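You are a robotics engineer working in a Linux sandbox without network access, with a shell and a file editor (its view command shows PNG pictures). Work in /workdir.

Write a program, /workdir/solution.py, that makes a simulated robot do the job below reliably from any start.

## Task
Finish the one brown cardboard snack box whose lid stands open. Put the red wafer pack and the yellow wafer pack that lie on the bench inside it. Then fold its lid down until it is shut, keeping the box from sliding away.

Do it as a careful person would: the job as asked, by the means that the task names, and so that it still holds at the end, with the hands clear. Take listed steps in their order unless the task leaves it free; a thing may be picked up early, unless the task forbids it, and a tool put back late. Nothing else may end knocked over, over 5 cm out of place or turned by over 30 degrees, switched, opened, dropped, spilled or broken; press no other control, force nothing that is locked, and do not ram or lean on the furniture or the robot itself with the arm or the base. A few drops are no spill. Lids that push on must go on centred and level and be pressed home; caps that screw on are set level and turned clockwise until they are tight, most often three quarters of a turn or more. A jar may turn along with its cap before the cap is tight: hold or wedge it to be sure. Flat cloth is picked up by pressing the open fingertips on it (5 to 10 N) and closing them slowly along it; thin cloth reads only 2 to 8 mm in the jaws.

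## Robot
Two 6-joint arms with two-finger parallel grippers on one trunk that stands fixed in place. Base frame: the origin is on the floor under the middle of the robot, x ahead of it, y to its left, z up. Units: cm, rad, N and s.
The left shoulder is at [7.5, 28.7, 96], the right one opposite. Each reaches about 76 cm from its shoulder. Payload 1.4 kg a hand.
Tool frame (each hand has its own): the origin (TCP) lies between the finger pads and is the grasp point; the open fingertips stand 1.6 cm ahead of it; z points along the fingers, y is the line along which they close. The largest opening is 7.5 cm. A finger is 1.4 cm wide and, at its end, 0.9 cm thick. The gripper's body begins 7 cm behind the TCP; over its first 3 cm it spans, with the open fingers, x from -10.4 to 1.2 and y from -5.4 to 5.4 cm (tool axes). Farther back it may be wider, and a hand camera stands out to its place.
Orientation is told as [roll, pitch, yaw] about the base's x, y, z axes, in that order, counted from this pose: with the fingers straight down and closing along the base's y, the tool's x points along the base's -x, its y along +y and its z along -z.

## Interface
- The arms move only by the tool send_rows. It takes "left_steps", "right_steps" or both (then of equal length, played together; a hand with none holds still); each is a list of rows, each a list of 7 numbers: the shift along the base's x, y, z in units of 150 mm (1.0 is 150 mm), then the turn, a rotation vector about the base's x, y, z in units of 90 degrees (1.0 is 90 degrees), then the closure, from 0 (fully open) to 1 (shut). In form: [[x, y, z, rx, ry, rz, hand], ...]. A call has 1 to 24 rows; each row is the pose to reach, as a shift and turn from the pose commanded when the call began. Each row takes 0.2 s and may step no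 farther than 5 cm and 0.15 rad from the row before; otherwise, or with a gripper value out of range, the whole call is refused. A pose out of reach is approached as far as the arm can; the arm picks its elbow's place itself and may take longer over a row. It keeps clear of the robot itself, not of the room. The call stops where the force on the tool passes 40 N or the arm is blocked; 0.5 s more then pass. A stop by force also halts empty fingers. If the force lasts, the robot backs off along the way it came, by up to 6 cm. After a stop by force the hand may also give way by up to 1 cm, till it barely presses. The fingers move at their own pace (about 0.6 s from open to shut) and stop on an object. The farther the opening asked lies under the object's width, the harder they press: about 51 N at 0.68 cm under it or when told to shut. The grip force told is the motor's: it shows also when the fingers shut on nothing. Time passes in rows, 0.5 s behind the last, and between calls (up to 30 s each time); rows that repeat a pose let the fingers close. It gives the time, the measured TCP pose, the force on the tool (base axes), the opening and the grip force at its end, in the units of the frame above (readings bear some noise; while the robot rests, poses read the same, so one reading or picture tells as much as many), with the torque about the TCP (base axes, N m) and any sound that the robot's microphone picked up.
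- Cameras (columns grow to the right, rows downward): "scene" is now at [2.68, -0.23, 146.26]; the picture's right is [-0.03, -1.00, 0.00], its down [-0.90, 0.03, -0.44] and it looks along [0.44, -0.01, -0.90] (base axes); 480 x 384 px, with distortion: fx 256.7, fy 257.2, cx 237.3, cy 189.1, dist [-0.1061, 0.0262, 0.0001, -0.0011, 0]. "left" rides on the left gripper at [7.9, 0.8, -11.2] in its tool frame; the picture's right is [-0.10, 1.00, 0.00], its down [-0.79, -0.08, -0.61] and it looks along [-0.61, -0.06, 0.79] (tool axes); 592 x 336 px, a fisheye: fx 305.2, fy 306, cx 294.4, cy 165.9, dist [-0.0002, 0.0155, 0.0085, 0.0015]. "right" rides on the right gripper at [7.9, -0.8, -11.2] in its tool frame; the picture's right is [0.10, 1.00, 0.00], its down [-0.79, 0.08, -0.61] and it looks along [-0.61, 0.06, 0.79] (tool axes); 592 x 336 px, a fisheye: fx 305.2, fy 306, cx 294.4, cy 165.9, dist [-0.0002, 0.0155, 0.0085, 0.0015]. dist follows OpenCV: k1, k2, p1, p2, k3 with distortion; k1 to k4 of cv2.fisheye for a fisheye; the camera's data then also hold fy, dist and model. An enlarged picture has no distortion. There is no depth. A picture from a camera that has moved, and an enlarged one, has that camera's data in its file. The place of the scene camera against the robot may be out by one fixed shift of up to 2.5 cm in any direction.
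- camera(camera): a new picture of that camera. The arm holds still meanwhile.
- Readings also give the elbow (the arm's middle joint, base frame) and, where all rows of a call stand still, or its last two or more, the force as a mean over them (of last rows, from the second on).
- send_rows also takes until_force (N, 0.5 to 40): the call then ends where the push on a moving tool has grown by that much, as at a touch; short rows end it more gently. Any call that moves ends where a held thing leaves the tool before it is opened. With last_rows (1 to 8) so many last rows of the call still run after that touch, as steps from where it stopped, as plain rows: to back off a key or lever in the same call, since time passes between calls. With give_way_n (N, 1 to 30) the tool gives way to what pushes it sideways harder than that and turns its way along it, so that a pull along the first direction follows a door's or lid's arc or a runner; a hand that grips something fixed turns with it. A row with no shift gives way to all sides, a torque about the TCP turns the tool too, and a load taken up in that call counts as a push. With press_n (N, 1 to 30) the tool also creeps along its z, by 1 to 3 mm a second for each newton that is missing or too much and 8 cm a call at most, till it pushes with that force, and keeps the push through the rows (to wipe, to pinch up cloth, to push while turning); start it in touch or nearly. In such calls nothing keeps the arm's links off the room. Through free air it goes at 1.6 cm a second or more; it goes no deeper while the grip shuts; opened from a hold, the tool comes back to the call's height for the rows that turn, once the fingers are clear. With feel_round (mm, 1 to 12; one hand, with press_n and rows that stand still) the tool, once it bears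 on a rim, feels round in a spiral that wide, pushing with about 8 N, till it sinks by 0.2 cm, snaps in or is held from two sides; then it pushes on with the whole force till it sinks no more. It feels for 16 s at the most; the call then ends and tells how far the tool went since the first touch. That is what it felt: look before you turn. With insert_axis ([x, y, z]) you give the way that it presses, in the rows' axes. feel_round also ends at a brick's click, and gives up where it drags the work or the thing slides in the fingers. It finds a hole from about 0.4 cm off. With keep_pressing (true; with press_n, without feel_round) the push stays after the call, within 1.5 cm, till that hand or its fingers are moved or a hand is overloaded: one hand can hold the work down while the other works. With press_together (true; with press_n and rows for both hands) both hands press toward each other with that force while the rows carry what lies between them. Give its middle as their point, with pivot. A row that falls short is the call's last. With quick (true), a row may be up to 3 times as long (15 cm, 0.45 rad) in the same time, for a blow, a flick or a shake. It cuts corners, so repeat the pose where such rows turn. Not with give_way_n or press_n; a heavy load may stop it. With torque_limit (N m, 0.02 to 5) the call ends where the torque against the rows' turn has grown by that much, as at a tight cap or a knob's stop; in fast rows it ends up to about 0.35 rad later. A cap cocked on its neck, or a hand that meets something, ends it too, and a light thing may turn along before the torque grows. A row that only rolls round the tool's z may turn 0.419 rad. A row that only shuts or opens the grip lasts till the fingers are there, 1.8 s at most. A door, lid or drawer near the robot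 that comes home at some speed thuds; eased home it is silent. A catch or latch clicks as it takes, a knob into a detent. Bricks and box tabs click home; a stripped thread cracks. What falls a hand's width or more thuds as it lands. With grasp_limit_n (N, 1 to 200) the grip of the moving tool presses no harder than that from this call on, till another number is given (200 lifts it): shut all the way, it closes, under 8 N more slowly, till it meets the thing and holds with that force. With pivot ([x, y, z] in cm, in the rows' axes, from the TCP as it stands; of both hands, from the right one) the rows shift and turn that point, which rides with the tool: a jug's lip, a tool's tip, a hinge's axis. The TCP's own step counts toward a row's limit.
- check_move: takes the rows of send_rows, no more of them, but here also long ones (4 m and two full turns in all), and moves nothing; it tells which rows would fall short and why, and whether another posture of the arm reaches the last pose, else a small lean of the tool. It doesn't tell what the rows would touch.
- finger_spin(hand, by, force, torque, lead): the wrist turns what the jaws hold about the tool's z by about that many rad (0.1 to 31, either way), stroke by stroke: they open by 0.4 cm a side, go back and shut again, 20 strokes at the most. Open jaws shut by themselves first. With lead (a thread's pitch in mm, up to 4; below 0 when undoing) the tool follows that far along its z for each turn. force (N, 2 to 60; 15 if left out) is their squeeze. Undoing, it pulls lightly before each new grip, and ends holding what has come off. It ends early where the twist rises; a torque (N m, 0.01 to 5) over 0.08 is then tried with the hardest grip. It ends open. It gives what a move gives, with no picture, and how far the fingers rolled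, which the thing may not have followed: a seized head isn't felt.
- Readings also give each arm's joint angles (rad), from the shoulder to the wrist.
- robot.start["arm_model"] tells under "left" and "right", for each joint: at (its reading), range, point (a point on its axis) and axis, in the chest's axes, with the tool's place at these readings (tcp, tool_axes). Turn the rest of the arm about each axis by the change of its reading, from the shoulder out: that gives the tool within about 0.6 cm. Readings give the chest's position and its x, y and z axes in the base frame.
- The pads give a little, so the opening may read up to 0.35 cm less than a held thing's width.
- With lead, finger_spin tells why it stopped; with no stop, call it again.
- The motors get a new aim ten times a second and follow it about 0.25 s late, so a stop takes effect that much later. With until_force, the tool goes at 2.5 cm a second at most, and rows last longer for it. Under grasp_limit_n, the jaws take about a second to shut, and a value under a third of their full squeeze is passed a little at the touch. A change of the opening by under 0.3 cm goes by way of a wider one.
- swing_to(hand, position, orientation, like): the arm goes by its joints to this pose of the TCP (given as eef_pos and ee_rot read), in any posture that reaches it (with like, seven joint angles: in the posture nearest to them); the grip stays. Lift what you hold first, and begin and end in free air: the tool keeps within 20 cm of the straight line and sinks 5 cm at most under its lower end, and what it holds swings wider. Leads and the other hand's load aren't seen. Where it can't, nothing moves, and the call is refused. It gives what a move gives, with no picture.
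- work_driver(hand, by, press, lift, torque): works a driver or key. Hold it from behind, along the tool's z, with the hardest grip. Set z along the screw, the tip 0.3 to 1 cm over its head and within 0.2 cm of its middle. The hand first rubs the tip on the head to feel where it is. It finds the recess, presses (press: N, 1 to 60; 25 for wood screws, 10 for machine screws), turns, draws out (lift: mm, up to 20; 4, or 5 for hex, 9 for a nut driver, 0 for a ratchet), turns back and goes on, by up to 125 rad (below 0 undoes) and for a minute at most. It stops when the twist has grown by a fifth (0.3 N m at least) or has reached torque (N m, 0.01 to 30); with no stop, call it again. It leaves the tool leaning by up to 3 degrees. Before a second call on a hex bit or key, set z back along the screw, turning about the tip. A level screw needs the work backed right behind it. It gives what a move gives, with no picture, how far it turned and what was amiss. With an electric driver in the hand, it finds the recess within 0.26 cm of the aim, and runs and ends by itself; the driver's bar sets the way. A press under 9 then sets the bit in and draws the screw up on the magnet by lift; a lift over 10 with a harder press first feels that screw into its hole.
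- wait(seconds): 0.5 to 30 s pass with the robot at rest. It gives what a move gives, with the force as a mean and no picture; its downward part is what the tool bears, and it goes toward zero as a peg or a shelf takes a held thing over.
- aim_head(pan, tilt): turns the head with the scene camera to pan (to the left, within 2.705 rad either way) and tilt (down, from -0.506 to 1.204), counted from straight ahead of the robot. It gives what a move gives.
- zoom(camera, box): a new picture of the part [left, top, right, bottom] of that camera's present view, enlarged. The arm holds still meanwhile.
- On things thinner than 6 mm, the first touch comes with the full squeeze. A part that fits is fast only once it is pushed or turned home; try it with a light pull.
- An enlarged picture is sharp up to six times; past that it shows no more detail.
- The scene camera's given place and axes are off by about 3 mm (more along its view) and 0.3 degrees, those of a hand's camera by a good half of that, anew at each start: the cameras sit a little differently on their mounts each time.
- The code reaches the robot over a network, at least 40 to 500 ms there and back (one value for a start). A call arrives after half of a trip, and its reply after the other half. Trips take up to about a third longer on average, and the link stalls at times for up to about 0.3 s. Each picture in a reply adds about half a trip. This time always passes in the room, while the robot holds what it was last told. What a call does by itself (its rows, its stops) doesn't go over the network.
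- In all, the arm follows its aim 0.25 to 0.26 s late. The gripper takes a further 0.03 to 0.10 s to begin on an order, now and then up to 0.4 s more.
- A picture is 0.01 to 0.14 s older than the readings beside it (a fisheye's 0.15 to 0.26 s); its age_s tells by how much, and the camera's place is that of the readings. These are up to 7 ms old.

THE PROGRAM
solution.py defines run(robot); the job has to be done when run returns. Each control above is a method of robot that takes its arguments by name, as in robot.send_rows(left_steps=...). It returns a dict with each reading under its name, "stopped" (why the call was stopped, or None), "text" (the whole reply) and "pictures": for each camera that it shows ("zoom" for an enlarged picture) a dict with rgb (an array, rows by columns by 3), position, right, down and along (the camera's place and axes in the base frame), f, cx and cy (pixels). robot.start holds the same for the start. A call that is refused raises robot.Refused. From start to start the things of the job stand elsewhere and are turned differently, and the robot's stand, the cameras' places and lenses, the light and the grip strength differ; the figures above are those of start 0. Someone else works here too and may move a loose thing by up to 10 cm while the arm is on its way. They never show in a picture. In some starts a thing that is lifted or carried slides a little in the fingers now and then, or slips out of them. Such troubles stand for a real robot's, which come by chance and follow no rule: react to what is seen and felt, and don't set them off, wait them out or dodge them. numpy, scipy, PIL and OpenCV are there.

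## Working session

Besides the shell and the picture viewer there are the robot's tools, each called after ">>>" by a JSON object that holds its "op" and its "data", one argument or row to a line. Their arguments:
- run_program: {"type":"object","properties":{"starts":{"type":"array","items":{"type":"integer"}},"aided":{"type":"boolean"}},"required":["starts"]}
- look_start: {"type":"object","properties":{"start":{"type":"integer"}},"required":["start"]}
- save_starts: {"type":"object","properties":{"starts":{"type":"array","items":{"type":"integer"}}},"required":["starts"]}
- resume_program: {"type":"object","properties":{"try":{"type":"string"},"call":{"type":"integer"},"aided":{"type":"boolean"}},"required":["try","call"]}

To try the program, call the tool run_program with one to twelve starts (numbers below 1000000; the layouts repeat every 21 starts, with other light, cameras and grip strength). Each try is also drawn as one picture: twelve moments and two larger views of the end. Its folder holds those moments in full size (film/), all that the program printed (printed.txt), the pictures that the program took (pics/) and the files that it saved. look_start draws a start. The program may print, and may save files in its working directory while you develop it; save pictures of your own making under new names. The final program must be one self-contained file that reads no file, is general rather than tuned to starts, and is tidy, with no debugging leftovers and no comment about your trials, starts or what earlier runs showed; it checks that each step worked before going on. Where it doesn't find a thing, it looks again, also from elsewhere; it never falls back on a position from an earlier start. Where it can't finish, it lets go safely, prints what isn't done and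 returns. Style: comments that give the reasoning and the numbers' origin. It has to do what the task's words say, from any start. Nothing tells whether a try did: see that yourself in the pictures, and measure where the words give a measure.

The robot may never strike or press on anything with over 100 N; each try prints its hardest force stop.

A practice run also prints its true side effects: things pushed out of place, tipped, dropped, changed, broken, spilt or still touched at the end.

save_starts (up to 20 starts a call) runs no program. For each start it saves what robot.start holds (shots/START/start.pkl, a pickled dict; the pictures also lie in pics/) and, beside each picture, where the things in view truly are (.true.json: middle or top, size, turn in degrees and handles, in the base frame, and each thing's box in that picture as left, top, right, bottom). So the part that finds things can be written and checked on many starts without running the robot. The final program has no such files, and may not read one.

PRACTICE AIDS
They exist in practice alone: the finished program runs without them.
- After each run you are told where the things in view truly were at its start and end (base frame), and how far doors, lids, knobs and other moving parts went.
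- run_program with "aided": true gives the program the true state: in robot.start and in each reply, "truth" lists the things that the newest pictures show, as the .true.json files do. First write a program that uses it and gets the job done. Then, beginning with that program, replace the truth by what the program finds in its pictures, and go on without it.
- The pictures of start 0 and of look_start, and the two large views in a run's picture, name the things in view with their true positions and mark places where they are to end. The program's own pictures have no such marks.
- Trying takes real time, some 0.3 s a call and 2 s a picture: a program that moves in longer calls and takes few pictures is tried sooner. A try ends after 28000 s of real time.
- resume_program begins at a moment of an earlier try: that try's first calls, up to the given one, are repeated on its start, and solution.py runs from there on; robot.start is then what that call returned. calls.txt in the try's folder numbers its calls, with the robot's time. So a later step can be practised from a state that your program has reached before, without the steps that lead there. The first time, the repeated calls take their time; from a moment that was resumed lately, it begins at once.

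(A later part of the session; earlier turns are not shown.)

```bash
cd /workdir; sed -n 270,520p src/b_vision.py
```

```text
        fitting = places[on_card(Pose(places, R)) > 0.85]
        for cell in np.unique(fitting // 8, axis=0):
            near = fitting[(fitting // 8 == cell).all(1)]
            scores = view.edge_scores(shape, Pose(near[0], R), near - near[0]) + on_card(Pose(near, R))
            guesses.append((scores.max(), Pose(near[scores.argmax()], R)))
    guesses.sort(key=lambda guess: -guess[0])
    fits = [fit_edges(view, shape, pose, BOX_SPREAD, (6, 4, 3, 2, 2)) for _, pose in guesses[:12]]
    return max(fits, key=lambda fit: fit.score * np.sqrt(fit.count) * on_card(fit.pose) ** 2, default=None)


def measure_lid(view, box):
    """The lid's angle at which the box's edges match best.

    Each edge point counts for an angle if it is found and against it if not.  The more of the box an
    arm hides, the clearer the evidence must be for any angle far from the known one.
    """
    def support(angle):
        _, pixels, normals = view.edges_in_sight(box_shape(angle), box.pose)
        offsets, strength = view.nearest_edges(pixels, normals, 3) if len(pixels) else np.zeros((2, 0))
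        return np.sum(strength * np.exp(-0.5 * (offsets / 1.8) ** 2) - 0.3) - doubt * min(1, 4 * abs(angle - box.lid))

    doubt = 10 + 0.15 * np.sum(~view.shows(to_world(box.pose, box_shape(box.lid).points)))
    rough = max([box.lid, *rad(np.arange(0, 170, 3))], key=support)
    return max(rough + rad(np.arange(-2, 2.1, 0.5)), key=support)


def fit_box(view, box, spread, expected):
    """The box's fit and its lid's angle.  A slight tilt of the one looks much like a turn of the other,
    so angles near the measured one are fitted too."""
    lid = measure_lid(view, box)
    fits = [(fit_edges(view, box_shape(angle), box.pose, spread, (6, 4, 2, 2), expected), angle)
            for angle in np.maximum(lid + rad(np.arange(-3, 4)), 0)]
    return max(fits, key=lambda pair: pair[0].score - 0.3 * abs(pair[1] - lid))


def grown(mask, pixels):
    return cv2.distanceTransform((~mask).astype(np.uint8), cv2.DIST_L2, 3) <= pixels


def filled(mask):
    hull = cv2.convexHull(cv2.findNonZero(mask.astype(np.uint8)))
    return cv2.fillConvexPoly(np.zeros(mask.shape, np.uint8), hull, 1) > 0


def steepness(tones):
    return np.linalg.norm(np.dstack(np.gradient(tones, axis=(0, 1))), axis=2)


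def pack_backs(view, cm):
    """Masks of what may be the back of a pack that has fallen on its face.  It is cream (yellowness 0.08,
    between the bench's and the card's) or glares white, and a fifth of it is fine dark print."""
    wiped = cv2.morphologyEx(view.tones[..., 0], cv2.MORPH_CLOSE, np.ones((int(0.5 * cm) | 1,) * 2))
    printed = wiped - view.tones[..., 0] > 0.1
    cream = (np.abs(cv2.GaussianBlur(view.yellowness, (0, 0), 1.0) - 0.08) < 0.045) | (wiped > np.log(245))
    cream = cream & view.free & (view.redness < 0.15) & (view.yellowness < 0.2)
    cream = cv2.morphologyEx(cream.astype(np.uint8), cv2.MORPH_OPEN, np.ones((int(0.15 * cm) + 2,) * 2))
    labels = cv2.connectedComponents(cream, connectivity=4)[1]
    areas = np.bincount(labels[cream > 0]) / cm**2
    patches = [filled(labels == k) for k in np.flatnonzero((areas > 4) & (areas < 150))]
    return [grown(patch, 2) for patch in patches
            if 0.06 < printed[patch].mean() < 0.5 and not grown(~patch, 0.6 * cm).all()]


def pack_blobs(view, colour, distance, expected=None):
    """Masks, largest first, of the patches of a pack's colour with its white print filled in, and of
    backs with their sides, if those have that colour or the pack is expected there."""
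    cm = view.f / distance
    mask = cv2.morphologyEx(view.coloured(colour).astype(np.uint8), cv2.MORPH_OPEN, np.ones((2, 2))) > 0
    labels = cv2.connectedComponents(grown(mask, 0.8 * cm).astype(np.uint8))[1] * mask
    areas = np.bincount(labels.ravel())[1:]
    blobs = [labels == 1 + k for k in np.argsort(-areas)[:6] if areas[k] > 1.5 * cm**2]
    blobs += [back | mask & grown(back, 2.2 * cm) for back in pack_backs(view, cm)
              if (mask & grown(back, 0.4 * cm)).any() or expected and back[view.index(view.project(expected.p))]]
    return sorted((filled(blob) & view.free for blob in blobs), key=np.sum, reverse=True)


def overlap(view, blob, poses):
    """For poses of a pack: the area that its picture shares with the blob, over that of both.

    The white stripe need not show the colour, nor need a face seen more than 60 degrees off its
    normal, where the wrapper mirrors the room.
    """
    middles, normals = PACK_PATCHES
    points = to_world(poses, middles)
    rays = view.camera.p - points
    facing = (rays * (normals @ np.swapaxes(poses.R, -1, -2))).sum(-1)
    depth = np.maximum(to_local(view.camera, points)[..., 2], 2)
    inside = blob[view.index(view.project(points))]
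    pale = (middles[:, 1] < STRIPE) & (normals[:, 2] != 0)
    pale = pale | (facing < 0.5 * np.linalg.norm(rays, axis=-1) * np.linalg.norm(normals, axis=-1))
    areas = np.maximum(facing, 0) * view.f**2 / depth**3 * view.shows(points) * (inside | ~pale)
    shared = np.minimum((areas * inside).sum(-1), blob.sum())
    return shared / (areas.sum(-1) + blob.sum() - shared)


def match_outline(view, blob, poses_of, rows, steps):
    """The pose that covers the blob best, by a pattern search from the best of some rows of numbers."""
    pattern = np.array(list(itertools.product(*[(0, -step, step) if step else (0,) for step in steps])))
    pattern = pattern[np.count_nonzero(pattern, axis=1) <= 2]
    row, halved = rows[overlap(view, blob, poses_of(rows)).argmax()], 0
    for _ in range(25):
        best = overlap(view, blob, poses_of(row + pattern / 2**halved)).argmax()
        row, halved = row + pattern[best] / 2**halved, halved + (best == 0)
        if halved == 4:
            break
    return take(poses_of(row[None]), 0)


def fit_pack(view, blob, pose, spread):
    """Fit a pack's edges, sought up to 3 mm away.  The score also counts its outline's overlap.

    Seams and print run beside the edges, so a doubtful fit is tried again from poses round it.
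    """
    def fit_from(start):
        fit = fit_edges(view, PACK_SHAPE, start, spread, (reach, reach, 0.7 * reach, 4, 3, 2, 2))
        return fit._replace(score=overlap(view, blob, stack([fit.pose]))[0] * (0.5 + 0.75 * fit.score))

    reach = max(6.0, 0.3 * view.f / np.linalg.norm(pose.p - view.camera.p))
    best = fit_from(pose)
    for step in SHAKES * np.minimum(spread, (0.3, 0.3, 0.3, 0.05, 0.05, 0.05)):
        if 0.65 < best.score < SURE_PACK:
            best = max(best, fit_from(Pose(best.pose.p + step[:3], rot(step[3:]) @ best.pose.R)),
                       key=lambda fit: fit.score)
    return best


def blobs_on_bench(view, colour, bench, expected=None):
    """The patches of a pack's colour that lie where things are sought, each with its place."""
    found = []
    for blob in pack_blobs(view, colour, 1.3 * (view.camera.p[2] - bench), expected):
        middle = view.on_level(np.argwhere(blob).mean(0)[::-1], bench + 1.5)
        if (WORK_LOW < middle[:2]).all() and (middle[:2] < WORK_HIGH).all():
            found.append((blob, middle))
    return found


def resting(rows):
    """Poses of a pack from rows of x, y, the height of its lowest corner, yaw, pitch and roll."""
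    R = turn(Z, rows[:, 3]) @ turn(Y, rows[:, 4]) @ turn(X, rows[:, 5])
    return Pose(rows[:, :3] + np.outer(np.abs(R[:, 2]) @ PACK, Z), R)


# How a pack may lie: its pitch and roll in degrees, the doubt in them in rad, and what the score
# pays for the oddness.  Flat and on edge come first, then leaning on something, then on end.
ATTITUDES = [(0, 0, 0, 0), (0, 90, 0, 0.05), (0, 0, 0.1, 0.05), (0, 45, 0.1, 0.08), (0, -45, 0.1, 0.08),
             (40, 0, 0.1, 0.08), (-40, 0, 0.1, 0.08), (85, 0, 0.1, 0.08)]


def likeliest(fits):
    """The best of some fits, taken only up to the first that is sure; None if even that is poor."""
    best = None
    for fit in fits:
        if fit.score > (best.score if best else LIKELY_PACK):
            best = fit
            if fit.score > SURE_PACK:
                break
    return best


def find_pack(view, colour, box, heights=(0,), rise=0.15, tilt=0.01, known=None):
    """The fit of a pack that rests at one of some heights over the bench, or None.

    rise and tilt: how far it may seem to stray from that, by the doubt in the camera's pose.
    """
    blobs = blobs_on_bench(view, colour, box.pose.p[2], known)
    view = view.behind(to_world(box.pose, box_shape(box.lid).faces[[0, 1, 2, 3, 5, 6, 7, 8]]))
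    view.free = view.free & ~view.coloured(COLOURS[colour == COLOURS[0]])     # it may lie under the other

    def attempt(attitude, blob, middle, height, yaws):
        pitch, roll, doubt, oddness = attitude
        rows = np.column_stack(grid(middle[0] + [-2, 0, 2], middle[1] + [-2, 0, 2], [box.pose.p[2] + height],
                                    yaws, [rad(pitch)], [rad(roll)]))
        pose = match_outline(view, blob, resting, rows, (1, 1, 0, 0.13, 2 * doubt, 2 * doubt))
        fit = fit_pack(view, blob, pose, (1, 1, rise, tilt + doubt, tilt + doubt, 0.1))
        through = -block_distance(Block(fit.pose, PACK), to_world(box.pose, WALL_POINTS)).min()
        return fit._replace(score=fit.score - oddness - 0.4 * max(through - 0.3, 0))    # no wall cuts a pack

    # Each way of lying is tried with the stripe on either side.
    halves = np.split(rad(np.arange(0, 360, 15)), 2)
    unmoved = (fit_pack(view, blob, known, (1, 1, rise, tilt, tilt, 0.1)) for blob, _ in blobs if known)
    sought = (max((attempt(attitude, *blob, height, yaws) for yaws in halves), key=lambda fit: fit.score)
              for attitude in ATTITUDES for blob in blobs for height in heights)
    return likeliest(itertools.chain(unmoved, sought))


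def find_held(view, colour, expected):
    """The fit of the pack between the jaws, or None; view and poses are in the tool's frame.

    There a pack can only slide and swing along the jaws' faces, and roll a little about its length.
    Its outline tells little of the swing, so that is tried in small steps.
    """
    def poses_of(rows):
        return Pose(expected.p + rows[:, :3], turn(Y, rows[:, 3]) @ expected.R @ turn(X, rows[:, 4]))

    def edges_found(fit):
        return fit_edges(view, PACK_SHAPE, fit.pose, spread, (2,)).score

    def fits(blob):
        unmoved = fit_pack(view, blob, expected, spread)
        yield unmoved
        for swing in sorted(range(-70, 71, 7), key=abs):
            rows = np.column_stack(grid(np.arange(-4, 4.1), [0], np.arange(-2, 3.1), [rad(swing)], [0]))
            fit = fit_pack(view, blob, match_outline(view, blob, poses_of, rows, (0.5, 0, 0.5, 0, 0.08)), spread)
            if edges_found(fit) > edges_found(unmoved):         # glare cuts the colour short, but not the edges
                yield fit._replace(score=fit.score - 0.06)      # in doubt, it has not slid

    spread = (0.5, 0.15, 0.5, 0.08, 0.1, 0.08)
    blobs = pack_blobs(view, colour, 12.0, expected)
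    return likeliest(fits(max(blobs, key=lambda blob: overlap(view, blob, stack([expected]))[0]))) if blobs else None


def hand_solids(tool, width):
    """Convex pieces of the fingers and the palm, which stand in the hand camera's picture."""
    solids = []
    for s in (-1, 1):
        rings = [[(x, s * (width / 2 + t), z) for x in (low, high) for t in (0, thick)]
                 for z, low, high, thick in FINGER]
        solids += [a + b for a, b in zip(rings, rings[1:])]
    solids.append(list(itertools.product((-9.6, 0.9), (-5, 5), (-5.7, -8.5))))
    return to_world(tool, np.array(solids))


class Surface:
    """The bench top as a view of it shows it.

    spots: places with 8 cm of plain grey all round, which is room for a pack and the fingers.
    """

    def __init__(self, view, box, packs):
        def bare(places, radius):
            disc = np.concatenate([r * ring for r in range(radius + 1)])
            return places[bench[view.index(view.project(places[:, None] + disc))].all(1)]

        slope = steepness(cv2.GaussianBlur(view.tones, (0, 0), 1.0))
        plain = view.free & (slope < 0.02) & (np.hypot(view.redness, view.yellowness) < 0.08)
        labels = cv2.connectedComponents(plain.astype(np.uint8), connectivity=4)[1]
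        ring = turn(Z, rad(np.arange(0, 360, 10)))[..., 0]
        # Beside and beyond the box there is surely bench; before it there may be the floor.
        seeds = box.pose.p + np.multiply.outer((13, 22), ring[ring[:, 0] > 0])
        bench = plain & np.isin(labels, labels[view.index(view.project(seeds))])
        places = work_places(1.25, box.pose.p[2])
        self.spots = bare(places, 8)[::3]
        known = np.vstack([bare(places, 1), box.pose.p + BOX_Y * ring, *(pack.p for pack in packs)])
        self.edges = ConvexHull(known[:, :2]).equations

    def inside(self, points):
        """How far points lie within the outline of all the bench that was seen."""
        return -(points[..., :2] @ self.edges[:, :2].T + self.edges[:, 2]).max(-1)
```

```bash
cd /workdir/dev; cat t33.py; cat wrap.py; ls ../runs/039_start54 | head -5; cat ../runs/039_start54/log.txt | cut -c1-200 | head -150
```

```text
from rp import *
ims=[]
for arg in sys.argv[1:]:
  run,nums,*only=arg.split(':'); nums=[int(x) for x in nums.split(',')]
  for d,name,n,meta,cam,free,a,r,T in records(run):
    if n not in nums or name not in('find_pack','find_held'): continue
    v,rgb=view_of(d,n,meta,cam,free); t=time.time(); new=getattr(sol,name)(v,*a); print(run,n,name,a[0],'old',fmt(r),'new',fmt(new),f'{time.time()-t:.1f}s')
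    cm=v.f/(12 if name=='find_held' else 1.3*(v.camera.p[2]-a[1].pose.p[2])); img=rgb.copy(); img[~v.free]//=2
    for b in sol.pack_backs(v,cm): cv2.drawContours(img,cv2.findContours(b.astype(np.uint8),0,1)[0],-1,(0,0,255),2)
    if new: draw(img,v,PACK_SHAPE,new.pose,(0,255,0))
    cv2.putText(img,f'{run} {n} {new and round(new.score,2)}',(5,18),0,0.6,(255,255,255),1); ims.append(img)
sheet(ims,4,size=400)
import sys,time,traceback,pickle
import numpy as np, sol
from sol import *
np.set_printoptions(precision=2,suppress=True,linewidth=200)
F=None; DEPTH=[0]; LAST={}; NPIC=[0]
def log(*a): print('  '*DEPTH[0],*a,file=F,flush=True)
def fmt(v):
    if isinstance(v,Pose): return f"P({np.round(v.p,1)} z{np.round(v.R[:,2],2)} y{np.degrees(yaw_of(v.R)):.0f})" if v.p.ndim==1 else 'Poses'
    if isinstance(v,Fit): return f"Fit({v.score:.2f} n{v.count} {fmt(v.pose)})"
    if isinstance(v,Box): return f"Box({fmt(v.pose)} lid {np.degrees(v.lid):.1f})"
    if isinstance(v,Arm): return v.side
    if isinstance(v,View): return f'v{v.number:03d}'
    if isinstance(v,Plan): return f"Plan({v.cost:.1f} {fmt(v.grasp)} {fmt(v.spot)})"
    if isinstance(v,Grasp): return f"{v.arm.side} G({v.cost:.1f} {fmt(v.pose)} roll {np.degrees(np.arcsin(v.pose.R[2,1])):.0f} {v.lift})"
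    if isinstance(v,Drag): return f"Drag({v.cost:.1f} {v.arm.side} {fmt(v.touch)} {v.step})"
    if isinstance(v,Release): return f"Rel({v.cost:.1f} {fmt(v.pose)} {np.round(v.landing,1)})"
    if isinstance(v,Closing): return f"Closing({v.cost:.1f} {v.pusher.side} {v.R[:,2]} {v.touch} leave {np.degrees(v.angles[v.leave]):.0f} {fmt(v.stop)})"
    if isinstance(v,(str,bool,type(None))): return str(v)
    if isinstance(v,float): return f'{v:.2f}'
    if isinstance(v,np.ndarray) and v.size<=4: return str(v)
    return ''
def truth(T):
    o=''
    for t in T:
        if t['name']=='snack box' and 'top' in t: o+=f"box {t['top']} {t['yaw']} "
        if t['name']=='lid': o+=f"lid {t['now']} "
        if t['name']=='wafer pack': o+=f"pack {t['centre']} {t['yaw']} {t.get('tilt')} "
    return o
def trace(owner,name,enter=False,after=None,quiet=False):
    f=getattr(owner,name)
    def g(*a,**k):
        t=time.process_time(); s=' '.join(filter(None,map(fmt,a[:2] if name in('find_pack','fit_nearby') else a)))
        if enter: log('>',name,s); DEPTH[0]+=1
        try: r=f(*a,**k)
        except Setback as e:
            if enter: DEPTH[0]-=1
            log('!',name,e); raise
        if enter: DEPTH[0]-=1
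        if quiet: return r
        if not enter or r is not None: log('<' if enter else '-',name,'' if enter else s,'->',fmt(r),after(r,*a) if after else '',f'[{time.process_time()-t:.1f}s]')
        return r
    setattr(owner,name,g)
def err(r,h,pose,*_): return f"err {h.pose.p-pose.p} {np.degrees(difference(h.pose,pose)[1]):.1f} lead {h.lead.p} w{h.width}"
for n in 'survey find_packs look_for visit_box fetch let_go put_in_box put_on_bench stow fold_lid approach drag'.split(): trace(Job,n,True)
trace(Job,'measure_box'); trace(Job,'watch_box',quiet=True); trace(Job,'travel',after=lambda r,j,*a:err(r,*a)); trace(Hand,'settle',after=err)
trace(Job,'sight_load',after=lambda r,j,h,v:fmt(h.held.pose)+f' w{h.width}')
trace(Hand,'work_jaws',after=lambda r,h,w:h.width)
trace(Hand,'align',after=lambda r,h,*_:f'shift {h.shift} slack {np.degrees(h.slack[3:])}')
for n in 'fit_nearby find_pack find_held direct_plan relay_plan closing_plan costs_of_sides search_box drag_plan'.split(): trace(sol,n)
_si=Surface.__init__
def _sinit(s,*a): _si(s,*a); r=s.spots; log('surface',len(r),r.min(0,initial=99),r.max(0,initial=-99))
Surface.__init__=_sinit
_sw=Hand.sweep
def sweep(h,corners):
    if h.held:
        q=np.concatenate([np.linspace(a,b,8) for a,b in zip(corners,corners[1:])]); p=to_world(h.tool(q),h.held.pose.p)[:,0]
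        log('carry: highest',round(p[:,2].max()-72,1),'length',round(np.linalg.norm(np.diff(p,axis=0),axis=1).sum()),'least x',round(p[:,0].min()))
    return _sw(h,corners)
Hand.sweep=sweep
_pb=Job.let_go
def let_go(j,h,rel):
    log('release',fmt(rel),'pack at',fmt(compose(rel.pose,h.held.pose)),'bench',round(j.room.bench,2)); return _pb(j,h,rel)
Job.let_go=let_go
class Spy:
    def __init__(s,robot): s._r=robot; s.start=robot.start; s.Refused=robot.Refused; s.n=0
    def __getattr__(s,name):
        def call(**k):
            r=getattr(s._r,name)(**k); s.n+=1
            if r.get('pictures'): LAST['pic']=s.n+1; pass
            if 'truth' in r:
                T=truth(r['truth']); LAST['truth']=[t for t in r['truth'] if t['name'] in('wafer pack','lid','snack box')]
                if T!=LAST.get('T') and (name!='send_rows' or r['stopped'] or 'grasp_limit_n' in k): log('   T',T); LAST['T']=T
            extra=[l for l in r['text'].split('\n') if l.strip() and not l.startswith(('left_','right_','time','chest','head','truth'))]
            if name=='send_rows':
                side='left' if 'left_steps' in k else 'right'; LAST['t']=r['time']
                odd=[l for l in extra if 'joints allow' not in l and 'heard' not in l]
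                q=np.array(r[side+'_joint angles']); P=Pose(np.array(r[side+'_eef_pos']),Rotation.from_euler('xyz',r[side+'_ee_rot']).as_matrix()@DOWN)
                print(s.n,side,len(k[side+'_steps']),np.round(k[side+'_steps'][-1],3),P.p,q,joints_for(side,P)[0],r[side+'_ft_force'],odd,file=M,flush=True)
                if odd and not r['stopped']: log('   ??',odd,q)
                if r['stopped'] or any('heard' in l for l in extra): log('   !!',r['stopped'],extra,r[side+'_ft_force'])
            return r
        return call
def run(robot):
    global F,M
    M=open('moves.txt','w'); F=open('log.txt','w'); t=time.process_time()
    try: sol.run(Spy(robot))
    except Exception: log(traceback.format_exc()); print(traceback.format_exc()[-600:])
    log('cpu',round(time.process_time()-t),'robot time',LAST.get('t'))
# --- record vision calls
import cv2
_vi=View.__init__
def _init(s,picture,camera): _vi(s,picture,camera); s.number=LAST.get('pic'); s.picture=picture
View.__init__=_init
SAVED=set(); RECORD=True
def record(name):
    f=getattr(sol,name)
    def g(view,*a,**k):
        r=f(view,*a,**k)
        if not RECORD: return r
        if view.number not in SAVED:
            SAVED.add(view.number); cv2.imwrite(f'v{view.number:03d}.png',np.ascontiguousarray(view.picture['rgb'][...,::-1]),[cv2.IMWRITE_PNG_COMPRESSION,1])
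        meta={k:v for k,v in view.picture.items() if k!='rgb'}
        with open('rec.pkl','ab') as o: pickle.dump((name,view.number,meta,view.camera,np.packbits(view.free),a,r,LAST.get('truth')),o)
        return r
    setattr(sol,name,g)
for n in ('fit_nearby','find_pack','find_held','measure_lid'): record(n)
# --- scripted mishaps for testing the recovery: scenarios.json is a list, of which each try takes the first
import json,os
def scenario():
    p='/workdir/dev/scenarios.json'
    L=json.load(open(p)) if os.path.exists(p) else []
    if not L: return None
    json.dump(L[1:],open(p,'w')); return L[0]
_run=run
def run(robot):
    sc=scenario()
    if sc and 'drop' in sc:
        _lg=Job.let_go; n=[0]
        def lg(j,h,rel):
            n[0]+=1
            if n[0]!=sc.get('nth',1): return _lg(j,h,rel)
            log('SCENARIO',sc)
            at=compose(rel.entry,h.held.pose).p; box=j.room.box.pose
            want=to_world(box,np.array([*sc['drop'],0.]))[0]; step=(want-at)*[1,1,0]+sc.get('up',0)*Z
            j.travel(h,shifted(rel.entry,step)); log('drop at',to_local(box,compose(h.pose,h.held.pose).p),'length along',box.R.T@compose(h.pose,h.held.pose).R[:,0])
            h.work_jaws(7.5); h.colour=h.seat=None
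            if sc.get('stop'): j.robot.wait(seconds=1); raise ValueError('test over')
            raise Setback('test drop')
        Job.let_go=lg
    if sc and 'wrongside' in sc:
        _lf=Job.look_for; m=[0]
        def lf(j,h,c):
            r=_lf(j,h,c)
            if c in j.stowed and not m[0]:
                m[0]=1; s=j.stowed[c]; j.stowed[c]=Pose(s.p*[-1,-1,1],s.R); log('SCENARIO',sc,s.p)
            return r
        Job.look_for=lf
    if sc and 'astray' in sc:
        _sw2=Job.stow; m=[0]
        def sw(j,c):
            _sw2(j,c)
            if not m[0]:
                m[0]=1; log('SCENARIO',sc)
                for h in j.hands: h.command=Pose(h.command.p+np.array(sc['astray']),rot([0.04,0.03,0])@h.command.R)
        Job.stow=sw
    if sc and 'slip' in sc:
        _fo=Hand.follow; m=[0]
        def fo(h,poses,steps):
            if h.seat and len(poses)>4 and steps==4.5:
                m[0]+=1
                if m[0]==sc.get('nth',1):
                    _fo(h,poses[:max(1,int(round(sc['slip']*len(poses))))],steps)
                    log('SCENARIO',sc,'pack at',compose(h.pose,h.seat).p)
                    w=h.closure; h.work_jaws(h.width+1.5); h.work_jaws(0); raise Setback('test slip')
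            return _fo(h,poses,steps)
        Hand.follow=fo
    if sc and 'unsight' in sc:
        _sb=Job.sight_box; m=[0]
        def sb(j,h,v):
            if h.seat and m[0]<sc['unsight']: m[0]+=1; h.sighted=False; log('SCENARIO',sc); return False
            return _sb(j,h,v)
        Job.sight_box=sb
    if sc and 'heldup' in sc:
        _st=Hand.settle; m=[0]
        def st(h,pose,*a):
            _st(h,pose,*a)
            if h.seat:
                m[0]+=1
                if m[0]==sc['heldup']: h.lead,h.sighted=USUAL_LEAD,False; log('SCENARIO',sc); raise Setback('test held up')
        Hand.settle=st
    if sc and 'relay' in sc:
        _gp=sol.grip_plan; n=[0]
        def gp(arms,room,colour,spots,side_costs):
            if n[0] or colour!=sc['relay']: return _gp(arms,room,colour,spots,side_costs)
            return sol.relay_plan(arms,room,colour,spots,side_costs) or _gp(arms,room,colour,spots,side_costs)
        sol.grip_plan=gp; _pb2=Job.put_on_bench
        def pb(j,h,spot=None): n[0]=1; return _pb2(j,h,spot)
        Job.put_on_bench=pb
    _run(robot)
calls.txt
film
film.png
log.txt
moves.txt
 > survey 
      T pack [54.8, -40.3, 72.0] 143.0 0 box [64.0, -1.4, 71.1] -175.0 pack [48.1, 22.9, 72.0] -126.0 0 lid 117.4 
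   - search_box v006 2.05 72.00 -> Fit(0.77 n396 P([64.7  0.1 71.6] z[-0. -0.  1.] y-175))  [1.0s]
   - fit_nearby v007 -> Fit(0.75 n406 P([64.4  0.  71.7] z[ 0. -0.  1.] y-175))  [0.7s]
   - measure_box Box(P([64.7  0.1 71.6] z[-0. -0.  1.] y-175) lid 117.4) -> Box(P([64.4  0.  71.8] z[0. 0. 1.] y-175) lid 117.4)  [2.4s]
   > find_packs 
     - find_pack v009 red -> Fit(1.05 n141 P([ 55.3 -39.1  72.7] z[ 0. -0.  1.] y143))  [0.5s]
     - find_pack v010 yellow -> Fit(1.05 n177 P([48.5 24.4 72.7] z[-0.  0.  1.] y-126))  [0.2s]
     surface 60 [ 53.25 -54.    71.75] [77.   23.5  71.75]
 > stow red
   - costs_of_sides red -> [0.   1.4  1.12 0.42]  [3.5s]
   - direct_plan red [0.   1.4  1.12 0.42] -> Plan(6.6 right G(0.3 P([ 56.2 -39.7  73.7] z[ 0.47 -0.35 -0.81] y143) roll 0 [0. 0. 5.]) None)  [6.6s]
   - relay_plan red [0.   1.4  1.12 0.42] 6.65 -> None  [0.8s]
   > visit_box right
     - travel right P([53.4  0.2 91.7] z[ 0.59  0.02 -0.81] y100) -> None err [-0.29 -0.11  0.65] 0.6 lead [0.  0.  0.4] w7.47 [0.4s]
     - fit_nearby v013 -> Fit(0.69 n385 P([64.5 -0.6 72.1] z[-0.02 -0.02  1.  ] y-174))  [4.2s]
     - align right P([64.5 -0.6 72.1] z[-0.02 -0.02  1.  ] y-174) P([64.4  0.  71.8] z[0. 0. 1.] y-175) -> None shift [0.89 1.48 0.33] slack [1.81 0.29 0.1 ] [0.0s]
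   - direct_plan red [0.   1.4  1.12 0.42] -> Plan(5.4 right G(0.3 P([ 56.2 -39.7  73.7] z[ 0.47 -0.35 -0.81] y143) roll 0 [0. 0. 5.]) None)  [6.1s]
   - relay_plan red [0.   1.4  1.12 0.42] 5.41 -> None  [0.8s]
   > fetch red right G(0.3 P([ 56.2 -39.7  73.7] z[ 0.47 -0.35 -0.81] y143) roll 0 [0. 0. 5.])
     - travel right P([ 52.9 -37.3  79.3] z[ 0.47 -0.35 -0.81] y143) -> None err [0.05 0.32 0.91] 0.8 lead [0.  0.  0.4] w6.21 [0.9s]
        T pack [61.7, -42.7, 72.0] 140.0 0 box [64.0, -1.4, 71.1] -175.0 pack [48.1, 22.9, 72.0] -126.0 0 lid 117.4 
     - find_pack v017 red -> Fit(1.01 n177 P([ 62.2 -41.9  72.5] z[0.   0.01 1.  ] y140))  [0.5s]
   < fetch  -> False  [2.2s]
   - direct_plan red [0.   1.4  1.12 0.42] -> Plan(5.4 right G(0.3 P([ 63.  -42.5  73.5] z[ 0.45 -0.38 -0.81] y140) roll 0 [0. 0. 5.]) None)  [4.4s]
   - relay_plan red [0.   1.4  1.12 0.42] 5.41 -> None  [0.5s]
   > fetch red right G(0.3 P([ 63.  -42.5  73.5] z[ 0.45 -0.38 -0.81] y140) roll 0 [0. 0. 5.])
     - travel right P([ 59.9 -39.9  79.1] z[ 0.45 -0.38 -0.81] y140) -> None err [0.07 0.32 0.72] 0.9 lead [0.  0.  0.4] w6.21 [0.1s]
     - find_pack v021 red -> Fit(1.09 n141 P([ 62.3 -41.9  72.4] z[0.01 0.02 1.  ] y140))  [0.1s]
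     - settle right P([ 61.7 -41.4  75.9] z[ 0.45 -0.38 -0.81] y140) -> None err [-0.12  0.05  0.1 ] 0.2 lead [ 0.05 -0.11 -0.19] w6.21 [0.0s]
     - find_pack v024 red -> Fit(1.09 n141 P([ 62.2 -41.7  72.5] z[0.01 0.02 1.  ] y140))  [0.1s]
     - settle right P([ 63.  -42.4  73.5] z[ 0.45 -0.38 -0.81] y140) -> None err [-0.02 -0.02  0.04] 0.1 lead [-0.34  0.04 -0.67] w6.21 [0.0s]
     - find_pack v028 red -> Fit(1.05 n136 P([ 62.3 -41.5  72.5] z[0.01 0.03 1.  ] y140))  [0.1s]
     - settle right P([ 63.1 -42.2  73.5] z[ 0.45 -0.38 -0.81] y140) -> None err [-0.02 -0.1  -0.05] 0.2 lead [-0.34  0.04 -0.67] w6.21 [0.0s]
        T pack [61.6, -42.8, 72.0] 140.0 0 box [64.0, -1.4, 71.1] -175.0 pack [48.1, 22.9, 72.0] -126.0 0 lid 117.4 
     - work_jaws right -> None 3.93 [0.0s]
        T pack [60.7, -42.6, 75.0] 140.0 2 box [64.0, -1.4, 71.1] -175.0 pack [48.1, 22.9, 72.0] -126.0 0 lid 117.4 
     - find_held v032 red P([1.4 0.  0.1] z[-0.59 -0.   -0.81] y-0) -> Fit(1.05 n97 P([1.5 0.1 0.1] z[-0.57  0.02 -0.82] y0))  [0.1s]
     - sight_load right v032 -> None P([1.5 0.1 0.1] z[-0.57  0.02 -0.82] y0) w3.93 [0.1s]
   < fetch  -> True  [1.6s]
   > put_in_box right [0.   1.4  1.12 0.42]
     carry: highest 27.2 length 65 least x 60
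     SCENARIO {'slip': 0.54, 'nth': 1} pack at [ 65.55 -13.43  94.02]
        T pack [61.1, -15.9, 72.0] -131.0 180 box [64.0, -1.4, 71.1] -175.0 pack [48.1, 22.9, 72.0] -126.0 0 lid 117.6 
        !! None ["right joints allow a turn about the tool's z of: [1.571, -2.443]", 'heard: thud'] [1.1, 0.4, 1.0]
     - work_jaws right 5.43 -> None 5.44 [0.0s]
     - work_jaws right -> None 0.0 [0.0s]
     ! travel test slip
   ! put_in_box test slip
 ! stow test slip
 > survey 
   - fit_nearby v036 -> Fit(0.75 n372 P([64.4  0.  71.7] z[ 0. -0.  1.] y-175))  [0.3s]
   - measure_box Box(P([64.4  0.  71.8] z[0. 0. 1.] y-175) lid 117.4) -> Box(P([64.4  0.  71.8] z[0. 0. 1.] y-175) lid 117.4)  [1.6s]
   - travel right P([ 23.2 -44.1 100.5] z[-0.03  0.01 -1.  ] y180) 4.00 -> None err [ 0.1  -0.13  0.4 ] 0.3 lead [0.  0.  0.4] w0.0 [0.1s]
   - fit_nearby v038 -> Fit(0.75 n406 P([64.4  0.  71.8] z[ 0. -0.  1.] y-175))  [0.4s]
   - measure_box Box(P([64.4  0.  71.8] z[0. 0. 1.] y-175) lid 117.4) -> Box(P([64.4  0.  71.8] z[0. 0. 1.] y-175) lid 117.4)  [1.7s]
   > find_packs 
     - find_pack v040 red -> Fit(0.96 n177 P([ 61.6 -14.6  72.6] z[-0.02  0.01  1.  ] y-130))  [0.6s]
     - find_pack v041 yellow -> Fit(1.05 n177 P([48.5 24.4 72.7] z[-0.  0.  1.] y-126))  [0.2s]
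     surface 128 [ 53.25 -54.    71.75] [77.   24.75 71.75]
 > stow red
   - costs_of_sides red -> [0.   1.36 1.13 0.43]  [3.2s]
   - direct_plan red [0.   1.36 1.13 0.43] -> Plan(9.3 right G(1.8 P([ 59.3 -17.3  73.5] z[ 0.45  0.53 -0.72] y-130) roll 0 [-1.2  -1.43  4.64]) None)  [3.1s]
   - relay_plan red [0.   1.36 1.13 0.43] 9.26 -> None  [0.7s]
   > fetch red right G(1.8 P([ 59.3 -17.3  73.5] z[ 0.45  0.53 -0.72] y-130) roll 0 [-1.2  -1.43  4.64])
     - travel right P([ 56.2 -21.   78.6] z[ 0.45  0.53 -0.72] y-130) -> None err [-0.16 -0.04  0.73] 0.5 lead [0.  0.  0.4] w6.14 [0.1s]
     - find_pack v044 red -> Fit(0.96 n141 P([ 61.6 -13.9  72.4] z[-0.01  0.01  1.  ] y50))  [1.9s]
     - settle right P([ 58.  -18.2  75.4] z[ 0.45  0.53 -0.72] y-130) -> None err [-0.01  0.02 -0.09] 0.2 lead [-0.33  0.03 -0.66] w6.14 [0.0s]
     - find_pack v049 red -> Fit(0.91 n141 P([ 61.6 -13.7  72.5] z[-0.02  0.02  1.  ] y50))  [6.5s]
     - settle right P([ 59.3 -16.4  73.3] z[ 0.45  0.53 -0.72] y-130) -> None err [-0.02 -0.05 -0.13] 0.3 lead [-0.03  0.11 -0.62] w6.14 [0.0s]
     - find_pack v052 red -> None  [0.1s]
   ! fetch the red pack is not where it was
 ! stow the red pack is not where it was
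 > survey 
   - fit_nearby v054 -> Fit(0.75 n406 P([64.4  0.  71.8] z[ 0.   -0.01  1.  ] y-175))  [0.5s]
   - measure_box Box(P([64.4  0.  71.8] z[0. 0. 1.] y-175) lid 117.4) -> Box(P([64.4  0.  71.8] z[0. 0. 1.] y-175) lid 117.4)  [1.7s]
   - travel right P([ 23.2 -44.1 100.5] z[-0.03  0.01 -1.  ] y180) 4.00 -> None err [0.28 0.03 0.32] 0.7 lead [0.  0.  0.4] w6.14 [0.1s]
   - fit_nearby v056 -> Fit(0.75 n406 P([64.4  0.  71.8] z[ 0. -0.  1.] y-175))  [0.5s]
   - measure_box Box(P([64.4  0.  71.8] z[0. 0. 1.] y-175) lid 117.4) -> Box(P([64.4  0.  71.8] z[0. 0. 1.] y-175) lid 117.4)  [1.7s]
   > find_packs 
     - find_pack v058 red -> Fit(0.96 n177 P([ 61.6 -14.6  72.6] z[-0.02  0.01  1.  ] y-130))  [0.6s]
     - find_pack v059 yellow -> Fit(1.05 n177 P([48.5 24.4 72.7] z[-0.  0.  1.] y-126))  [0.2s]
     surface 127 [ 53.25 -54.    71.75] [77.   24.75 71.75]
 > stow red
   - costs_of_sides red -> [0.   1.36 1.13 0.43]  [3.3s]
   - direct_plan red [0.   1.36 1.13 0.43] -> Plan(9.3 right G(1.8 P([ 59.3 -17.3  73.5] z[ 0.45  0.53 -0.72] y-130) roll 0 [-1.2  -1.43  4.64]) None)  [3.1s]
   - relay_plan red [0.   1.36 1.13 0.43] 9.26 -> None  [0.7s]
   > fetch red right G(1.8 P([ 59.3 -17.3  73.5] z[ 0.45  0.53 -0.72] y-130) roll 0 [-1.2  -1.43  4.64])
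     - travel right P([ 56.2 -21.   78.6] z[ 0.45  0.53 -0.72] y-130) -> None err [ 0.07 -0.14  0.87] 0.7 lead [0.  0.  0.4] w6.14 [0.1s]
     - find_pack v062 red -> Fit(0.97 n141 P([ 61.6 -13.9  72.4] z[-0.01  0.02  1.  ] y-130))  [0.4s]
     - settle right P([ 57.9 -18.2  75.5] z[ 0.45  0.53 -0.72] y-130) -> None err [-0.03 -0.07  0.08] 0.2 lead [ 0.2   0.13 -0.13] w6.14 [0.0s]
     - find_pack v065 red -> Fit(0.96 n141 P([ 61.6 -13.7  72.5] z[-0.02  0.02  1.  ] y-130))  [0.1s]
     - settle right P([ 59.3 -16.4  73.4] z[ 0.45  0.53 -0.72] y-130) -> None err [0.04 0.02 0.02] 0.2 lead [ 0.2   0.1  -0.32] w6.14 [0.0s]
     - find_pack v068 red -> None  [0.1s]
   ! fetch the red pack is not where it was
 ! stow the red pack is not where it was
 > survey 
   - fit_nearby v070 -> Fit(0.75 n406 P([64.4  0.  71.8] z[ 0. -0.  1.] y-175))  [0.4s]
   - measure_box Box(P([64.4  0.  71.8] z[0. 0. 1.] y-175) lid 117.4) -> Box(P([64.4  0.  71.8] z[0. 0. 1.] y-175) lid 117.4)  [1.6s]
   - travel right P([ 23.2 -44.1 100.5] z[-0.03  0.01 -1.  ] y180) 4.00 -> None err [0.03 0.01 0.48] 0.5 lead [0.  0.  0.4] w6.14 [0.1s]
   - fit_nearby v072 -> Fit(0.75 n406 P([64.4  0.  71.8] z[ 0. -0.  1.] y-175))  [0.4s]
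   - measure_box Box(P([64.4  0.  71.8] z[0. 0. 1.] y-175) lid 117.4) -> Box(P([64.4  0.  71.8] z[0. 0. 1.] y-175) lid 117.4)  [1.6s]
   > find_packs 
     - find_pack v074 red -> Fit(0.96 n177 P([ 61.6 -14.6  72.6] z[-0.02  0.01  1.  ] y-130))  [0.6s]
     - find_pack v075 yellow -> Fit(1.05 n177 P([48.5 24.4 72.7] z[-0.    0.01  1.  ] y-126))  [0.2s]
     surface 127 [ 53.25 -54.    71.75] [77.   23.5  71.75]
 > stow yellow
   - costs_of_sides yellow -> [0.03 0.   0.03 0.03]  [1.8s]
   - direct_plan yellow [0.03 0.   0.03 0.03] -> Plan(5.2 left G(0.0 P([48.3 24.1 73.7] z[ 0.27  0.38 -0.88] y-126) roll 0 [0. 0. 5.]) None)  [6.4s]
   - relay_plan yellow [0.03 0.   0.03 0.03] 5.19 -> None  [1.1s]
   > visit_box left
     - travel left P([56.8  3.9 94.6] z[ 0.52 -0.27 -0.81] y153) -> None err [-0.33  0.05  0.85] 0.5 lead [0.  0.  0.4] w7.49 [0.1s]
     - fit_nearby v077 -> Fit(0.67 n404 P([64.7 -2.9 72.3] z[-0.02  0.03  1.  ] y-174))  [3.9s]
     - align left P([64.7 -2.9 72.3] z[-0.02  0.03  1.  ] y-174) P([64.4  0.  71.8] z[0. 0. 1.] y-175) -> None shift [0.95 1.78 0.17] slack [ 1.97  0.44 -0.85] [0.0s]
   - direct_plan yellow [0.03 0.   0.03 0.03] -> Plan(5.2 left G(0.0 P([48.3 24.1 73.7] z[ 0.27  0.38 -0.88] y-126) roll 0 [0. 0. 5.]) None)  [6.7s]
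   - relay_plan yellow [0.03 0.   0.03 0.03] 5.17 -> None  [1.2s]
   > fetch yellow left G(0.0 P([48.3 24.1 73.7] z[ 0.27  0.38 -0.88] y-126) roll 0 [0. 0. 5.])
     - travel left P([46.3 21.4 79.9] z[ 0.27  0.38 -0.88] y-126) -> None err [-0.31 -0.26 -0.08] 1.4 lead [0.  0.  0.4] w6.2 [0.1s]
     - find_pack v081 yellow -> Fit(1.06 n141 P([48.7 24.8 72.1] z[0. 0. 1.] y-125))  [0.2s]
     - settle left P([47.6 23.4 75.8] z[ 0.27  0.38 -0.88] y-125) -> None err [-0.13  0.09 -0.08] 0.2 lead [-0.28  0.24 -0.53] w6.2 [0.0s]
     - find_pack v085 yellow -> Fit(1.05 n141 P([48.5 24.8 72.1] z[-0.  0.  1.] y-125))  [0.4s]
     - settle left P([48.3 24.5 73.1] z[ 0.27  0.38 -0.88] y-125) -> None err [0.09 0.09 0.09] 0.2 lead [ 0.08  0.17 -0.54] w6.17 [0.0s]
     - find_pack v088 yellow -> Fit(1.02 n141 P([48.5 24.8 72.1] z[-0.  0.  1.] y-125))  [0.4s]
     - settle left P([48.3 24.5 73.2] z[ 0.27  0.38 -0.88] y-125) -> None err [0.15 0.11 0.04] 0.1 lead [ 0.08  0.17 -0.54] w6.17 [0.0s]
        T pack [61.1, -15.9, 72.0] -131.0 180 box [64.0, -1.4, 71.1] -175.0 pack [48.4, 22.7, 72.0] -126.0 0 lid 117.6 
     - work_jaws left -> None 3.89 [0.0s]
        T pack [61.1, -15.9, 72.0] -131.0 180 box [64.0, -1.4, 71.1] -175.0 pack [47.5, 23.0, 75.6] -126.0 2 lid 117.6 
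     - find_held v092 yellow P([0.3 0.  1. ] z[-0.47  0.   -0.88] y-0) -> Fit(0.94 n105 P([ 0.1 -0.1  1.1] z[-0.45  0.01 -0.89] y-0))  [2.9s]
     - sight_load left v092 -> None P([ 0.1 -0.1  1.1] z[-0.45  0.01 -0.89] y-0) w3.89 [2.9s]
   < fetch  -> True  [5.1s]
   > put_in_box left [0.03 0.   0.03 0.03]
     carry: highest 11.5 length 32 least x 48
     - travel left P([62.9 -1.5 84.1] z[ 0.62 -0.3  -0.73] y-162) -> None err [-0.15 -0.1   0.79] 0.6 lead [0.  0.  0.4] w3.89 [0.8s]
        T pack [61.1, -15.9, 72.0] -131.0 180 box [64.0, -1.4, 71.1] -175.0 pack [62.6, -3.6, 83.4] -176.0 24 lid 117.6 
     - find_held v094 yellow P([ 0.1 -0.1  1.1] z[-0.45  0.01 -0.89] y-0) -> Fit(0.98 n104 P([ 0.3 -0.1  0.9] z[-0.45  0.   -0.89] y0))  [0.1s]
     - sight_load left v094 -> None P([ 0.3 -0.1  0.9] z[-0.45  0.   -0.89] y0) w3.89 [0.1s]
     - fit_nearby v094 -> Fit(0.57 n225 P([64.4 -0.1 71.8] z[-0.  0.  1.] y-174))  [0.5s]
     - align left P([64.4 -0.1 71.8] z[-0.  0.  1.] y-174) P([64.4  0.  71.8] z[0. 0. 1.] y-175) -> None shift [1.04 1.86 0.17] slack [ 2.16  0.4  -1.07] [0.0s]
     release Rel(5.7 P([62.9 -1.5 76.4] z[ 0.62 -0.3  -0.73] y-162) [0.8 2.5 0. ]) pack at P([63.2 -2.  75.6] z[-0.19  0.39  0.9 ] y-175) bench 71.75
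     > let_go left Rel(5.7 P([62.9 -1.5 76.4] z[ 0.62 -0.3  -0.73] y-162) [0.8 2.5 0. ])
       - settle left P([62.9 -1.5 84.1] z[ 0.62 -0.3  -0.73] y-162) -> None err [ 0.01 -0.01  0.25] 0.2 lead [ 0.15  0.14 -0.57] w3.89 [0.0s]
       - settle left P([62.9 -1.5 76.4] z[ 0.62 -0.3  -0.73] y-162) 1.00 -> None err [-0.08  0.14 -0.56] 0.4 lead [0.2  0.1  0.23] w3.89 [0.0s]
          T pack [61.1, -15.9, 72.0] -131.0 180 box [63.7, -1.4, 71.1] -175.0 pack [62.5, -3.3, 72.1] -176.0 0 lid 118.6 
       - work_jaws left 4.90 -> None 4.93 [0.0s]
     > look_for left yellow
       > visit_box left yellow
         - travel left P([57.8  3.9 88.2] z[ 0.52 -0.27 -0.81] y-161) -> None err [ 0.06 -0.05 -0.29] 0.8 lead [0.  0.  0.4] w7.52 [0.1s]
         - fit_nearby v108 -> Fit(0.61 n380 P([64.2  0.1 71.8] z[-0. -0.  1.] y-175))  [0.5s]
         - align left P([64.2  0.1 71.8] z[-0. -0.  1.] y-175) P([64.4  0.  71.8] z[0. 0. 1.] y-175) -> None shift [1.35 1.72 0.16] slack [ 2.37  0.56 -0.64] [0.0s]
         - find_pack v108 yellow -> Fit(1.03 n98 P([63.4 -2.  72.5] z[ 0. -0.  1.] y-175))  [0.4s]
```

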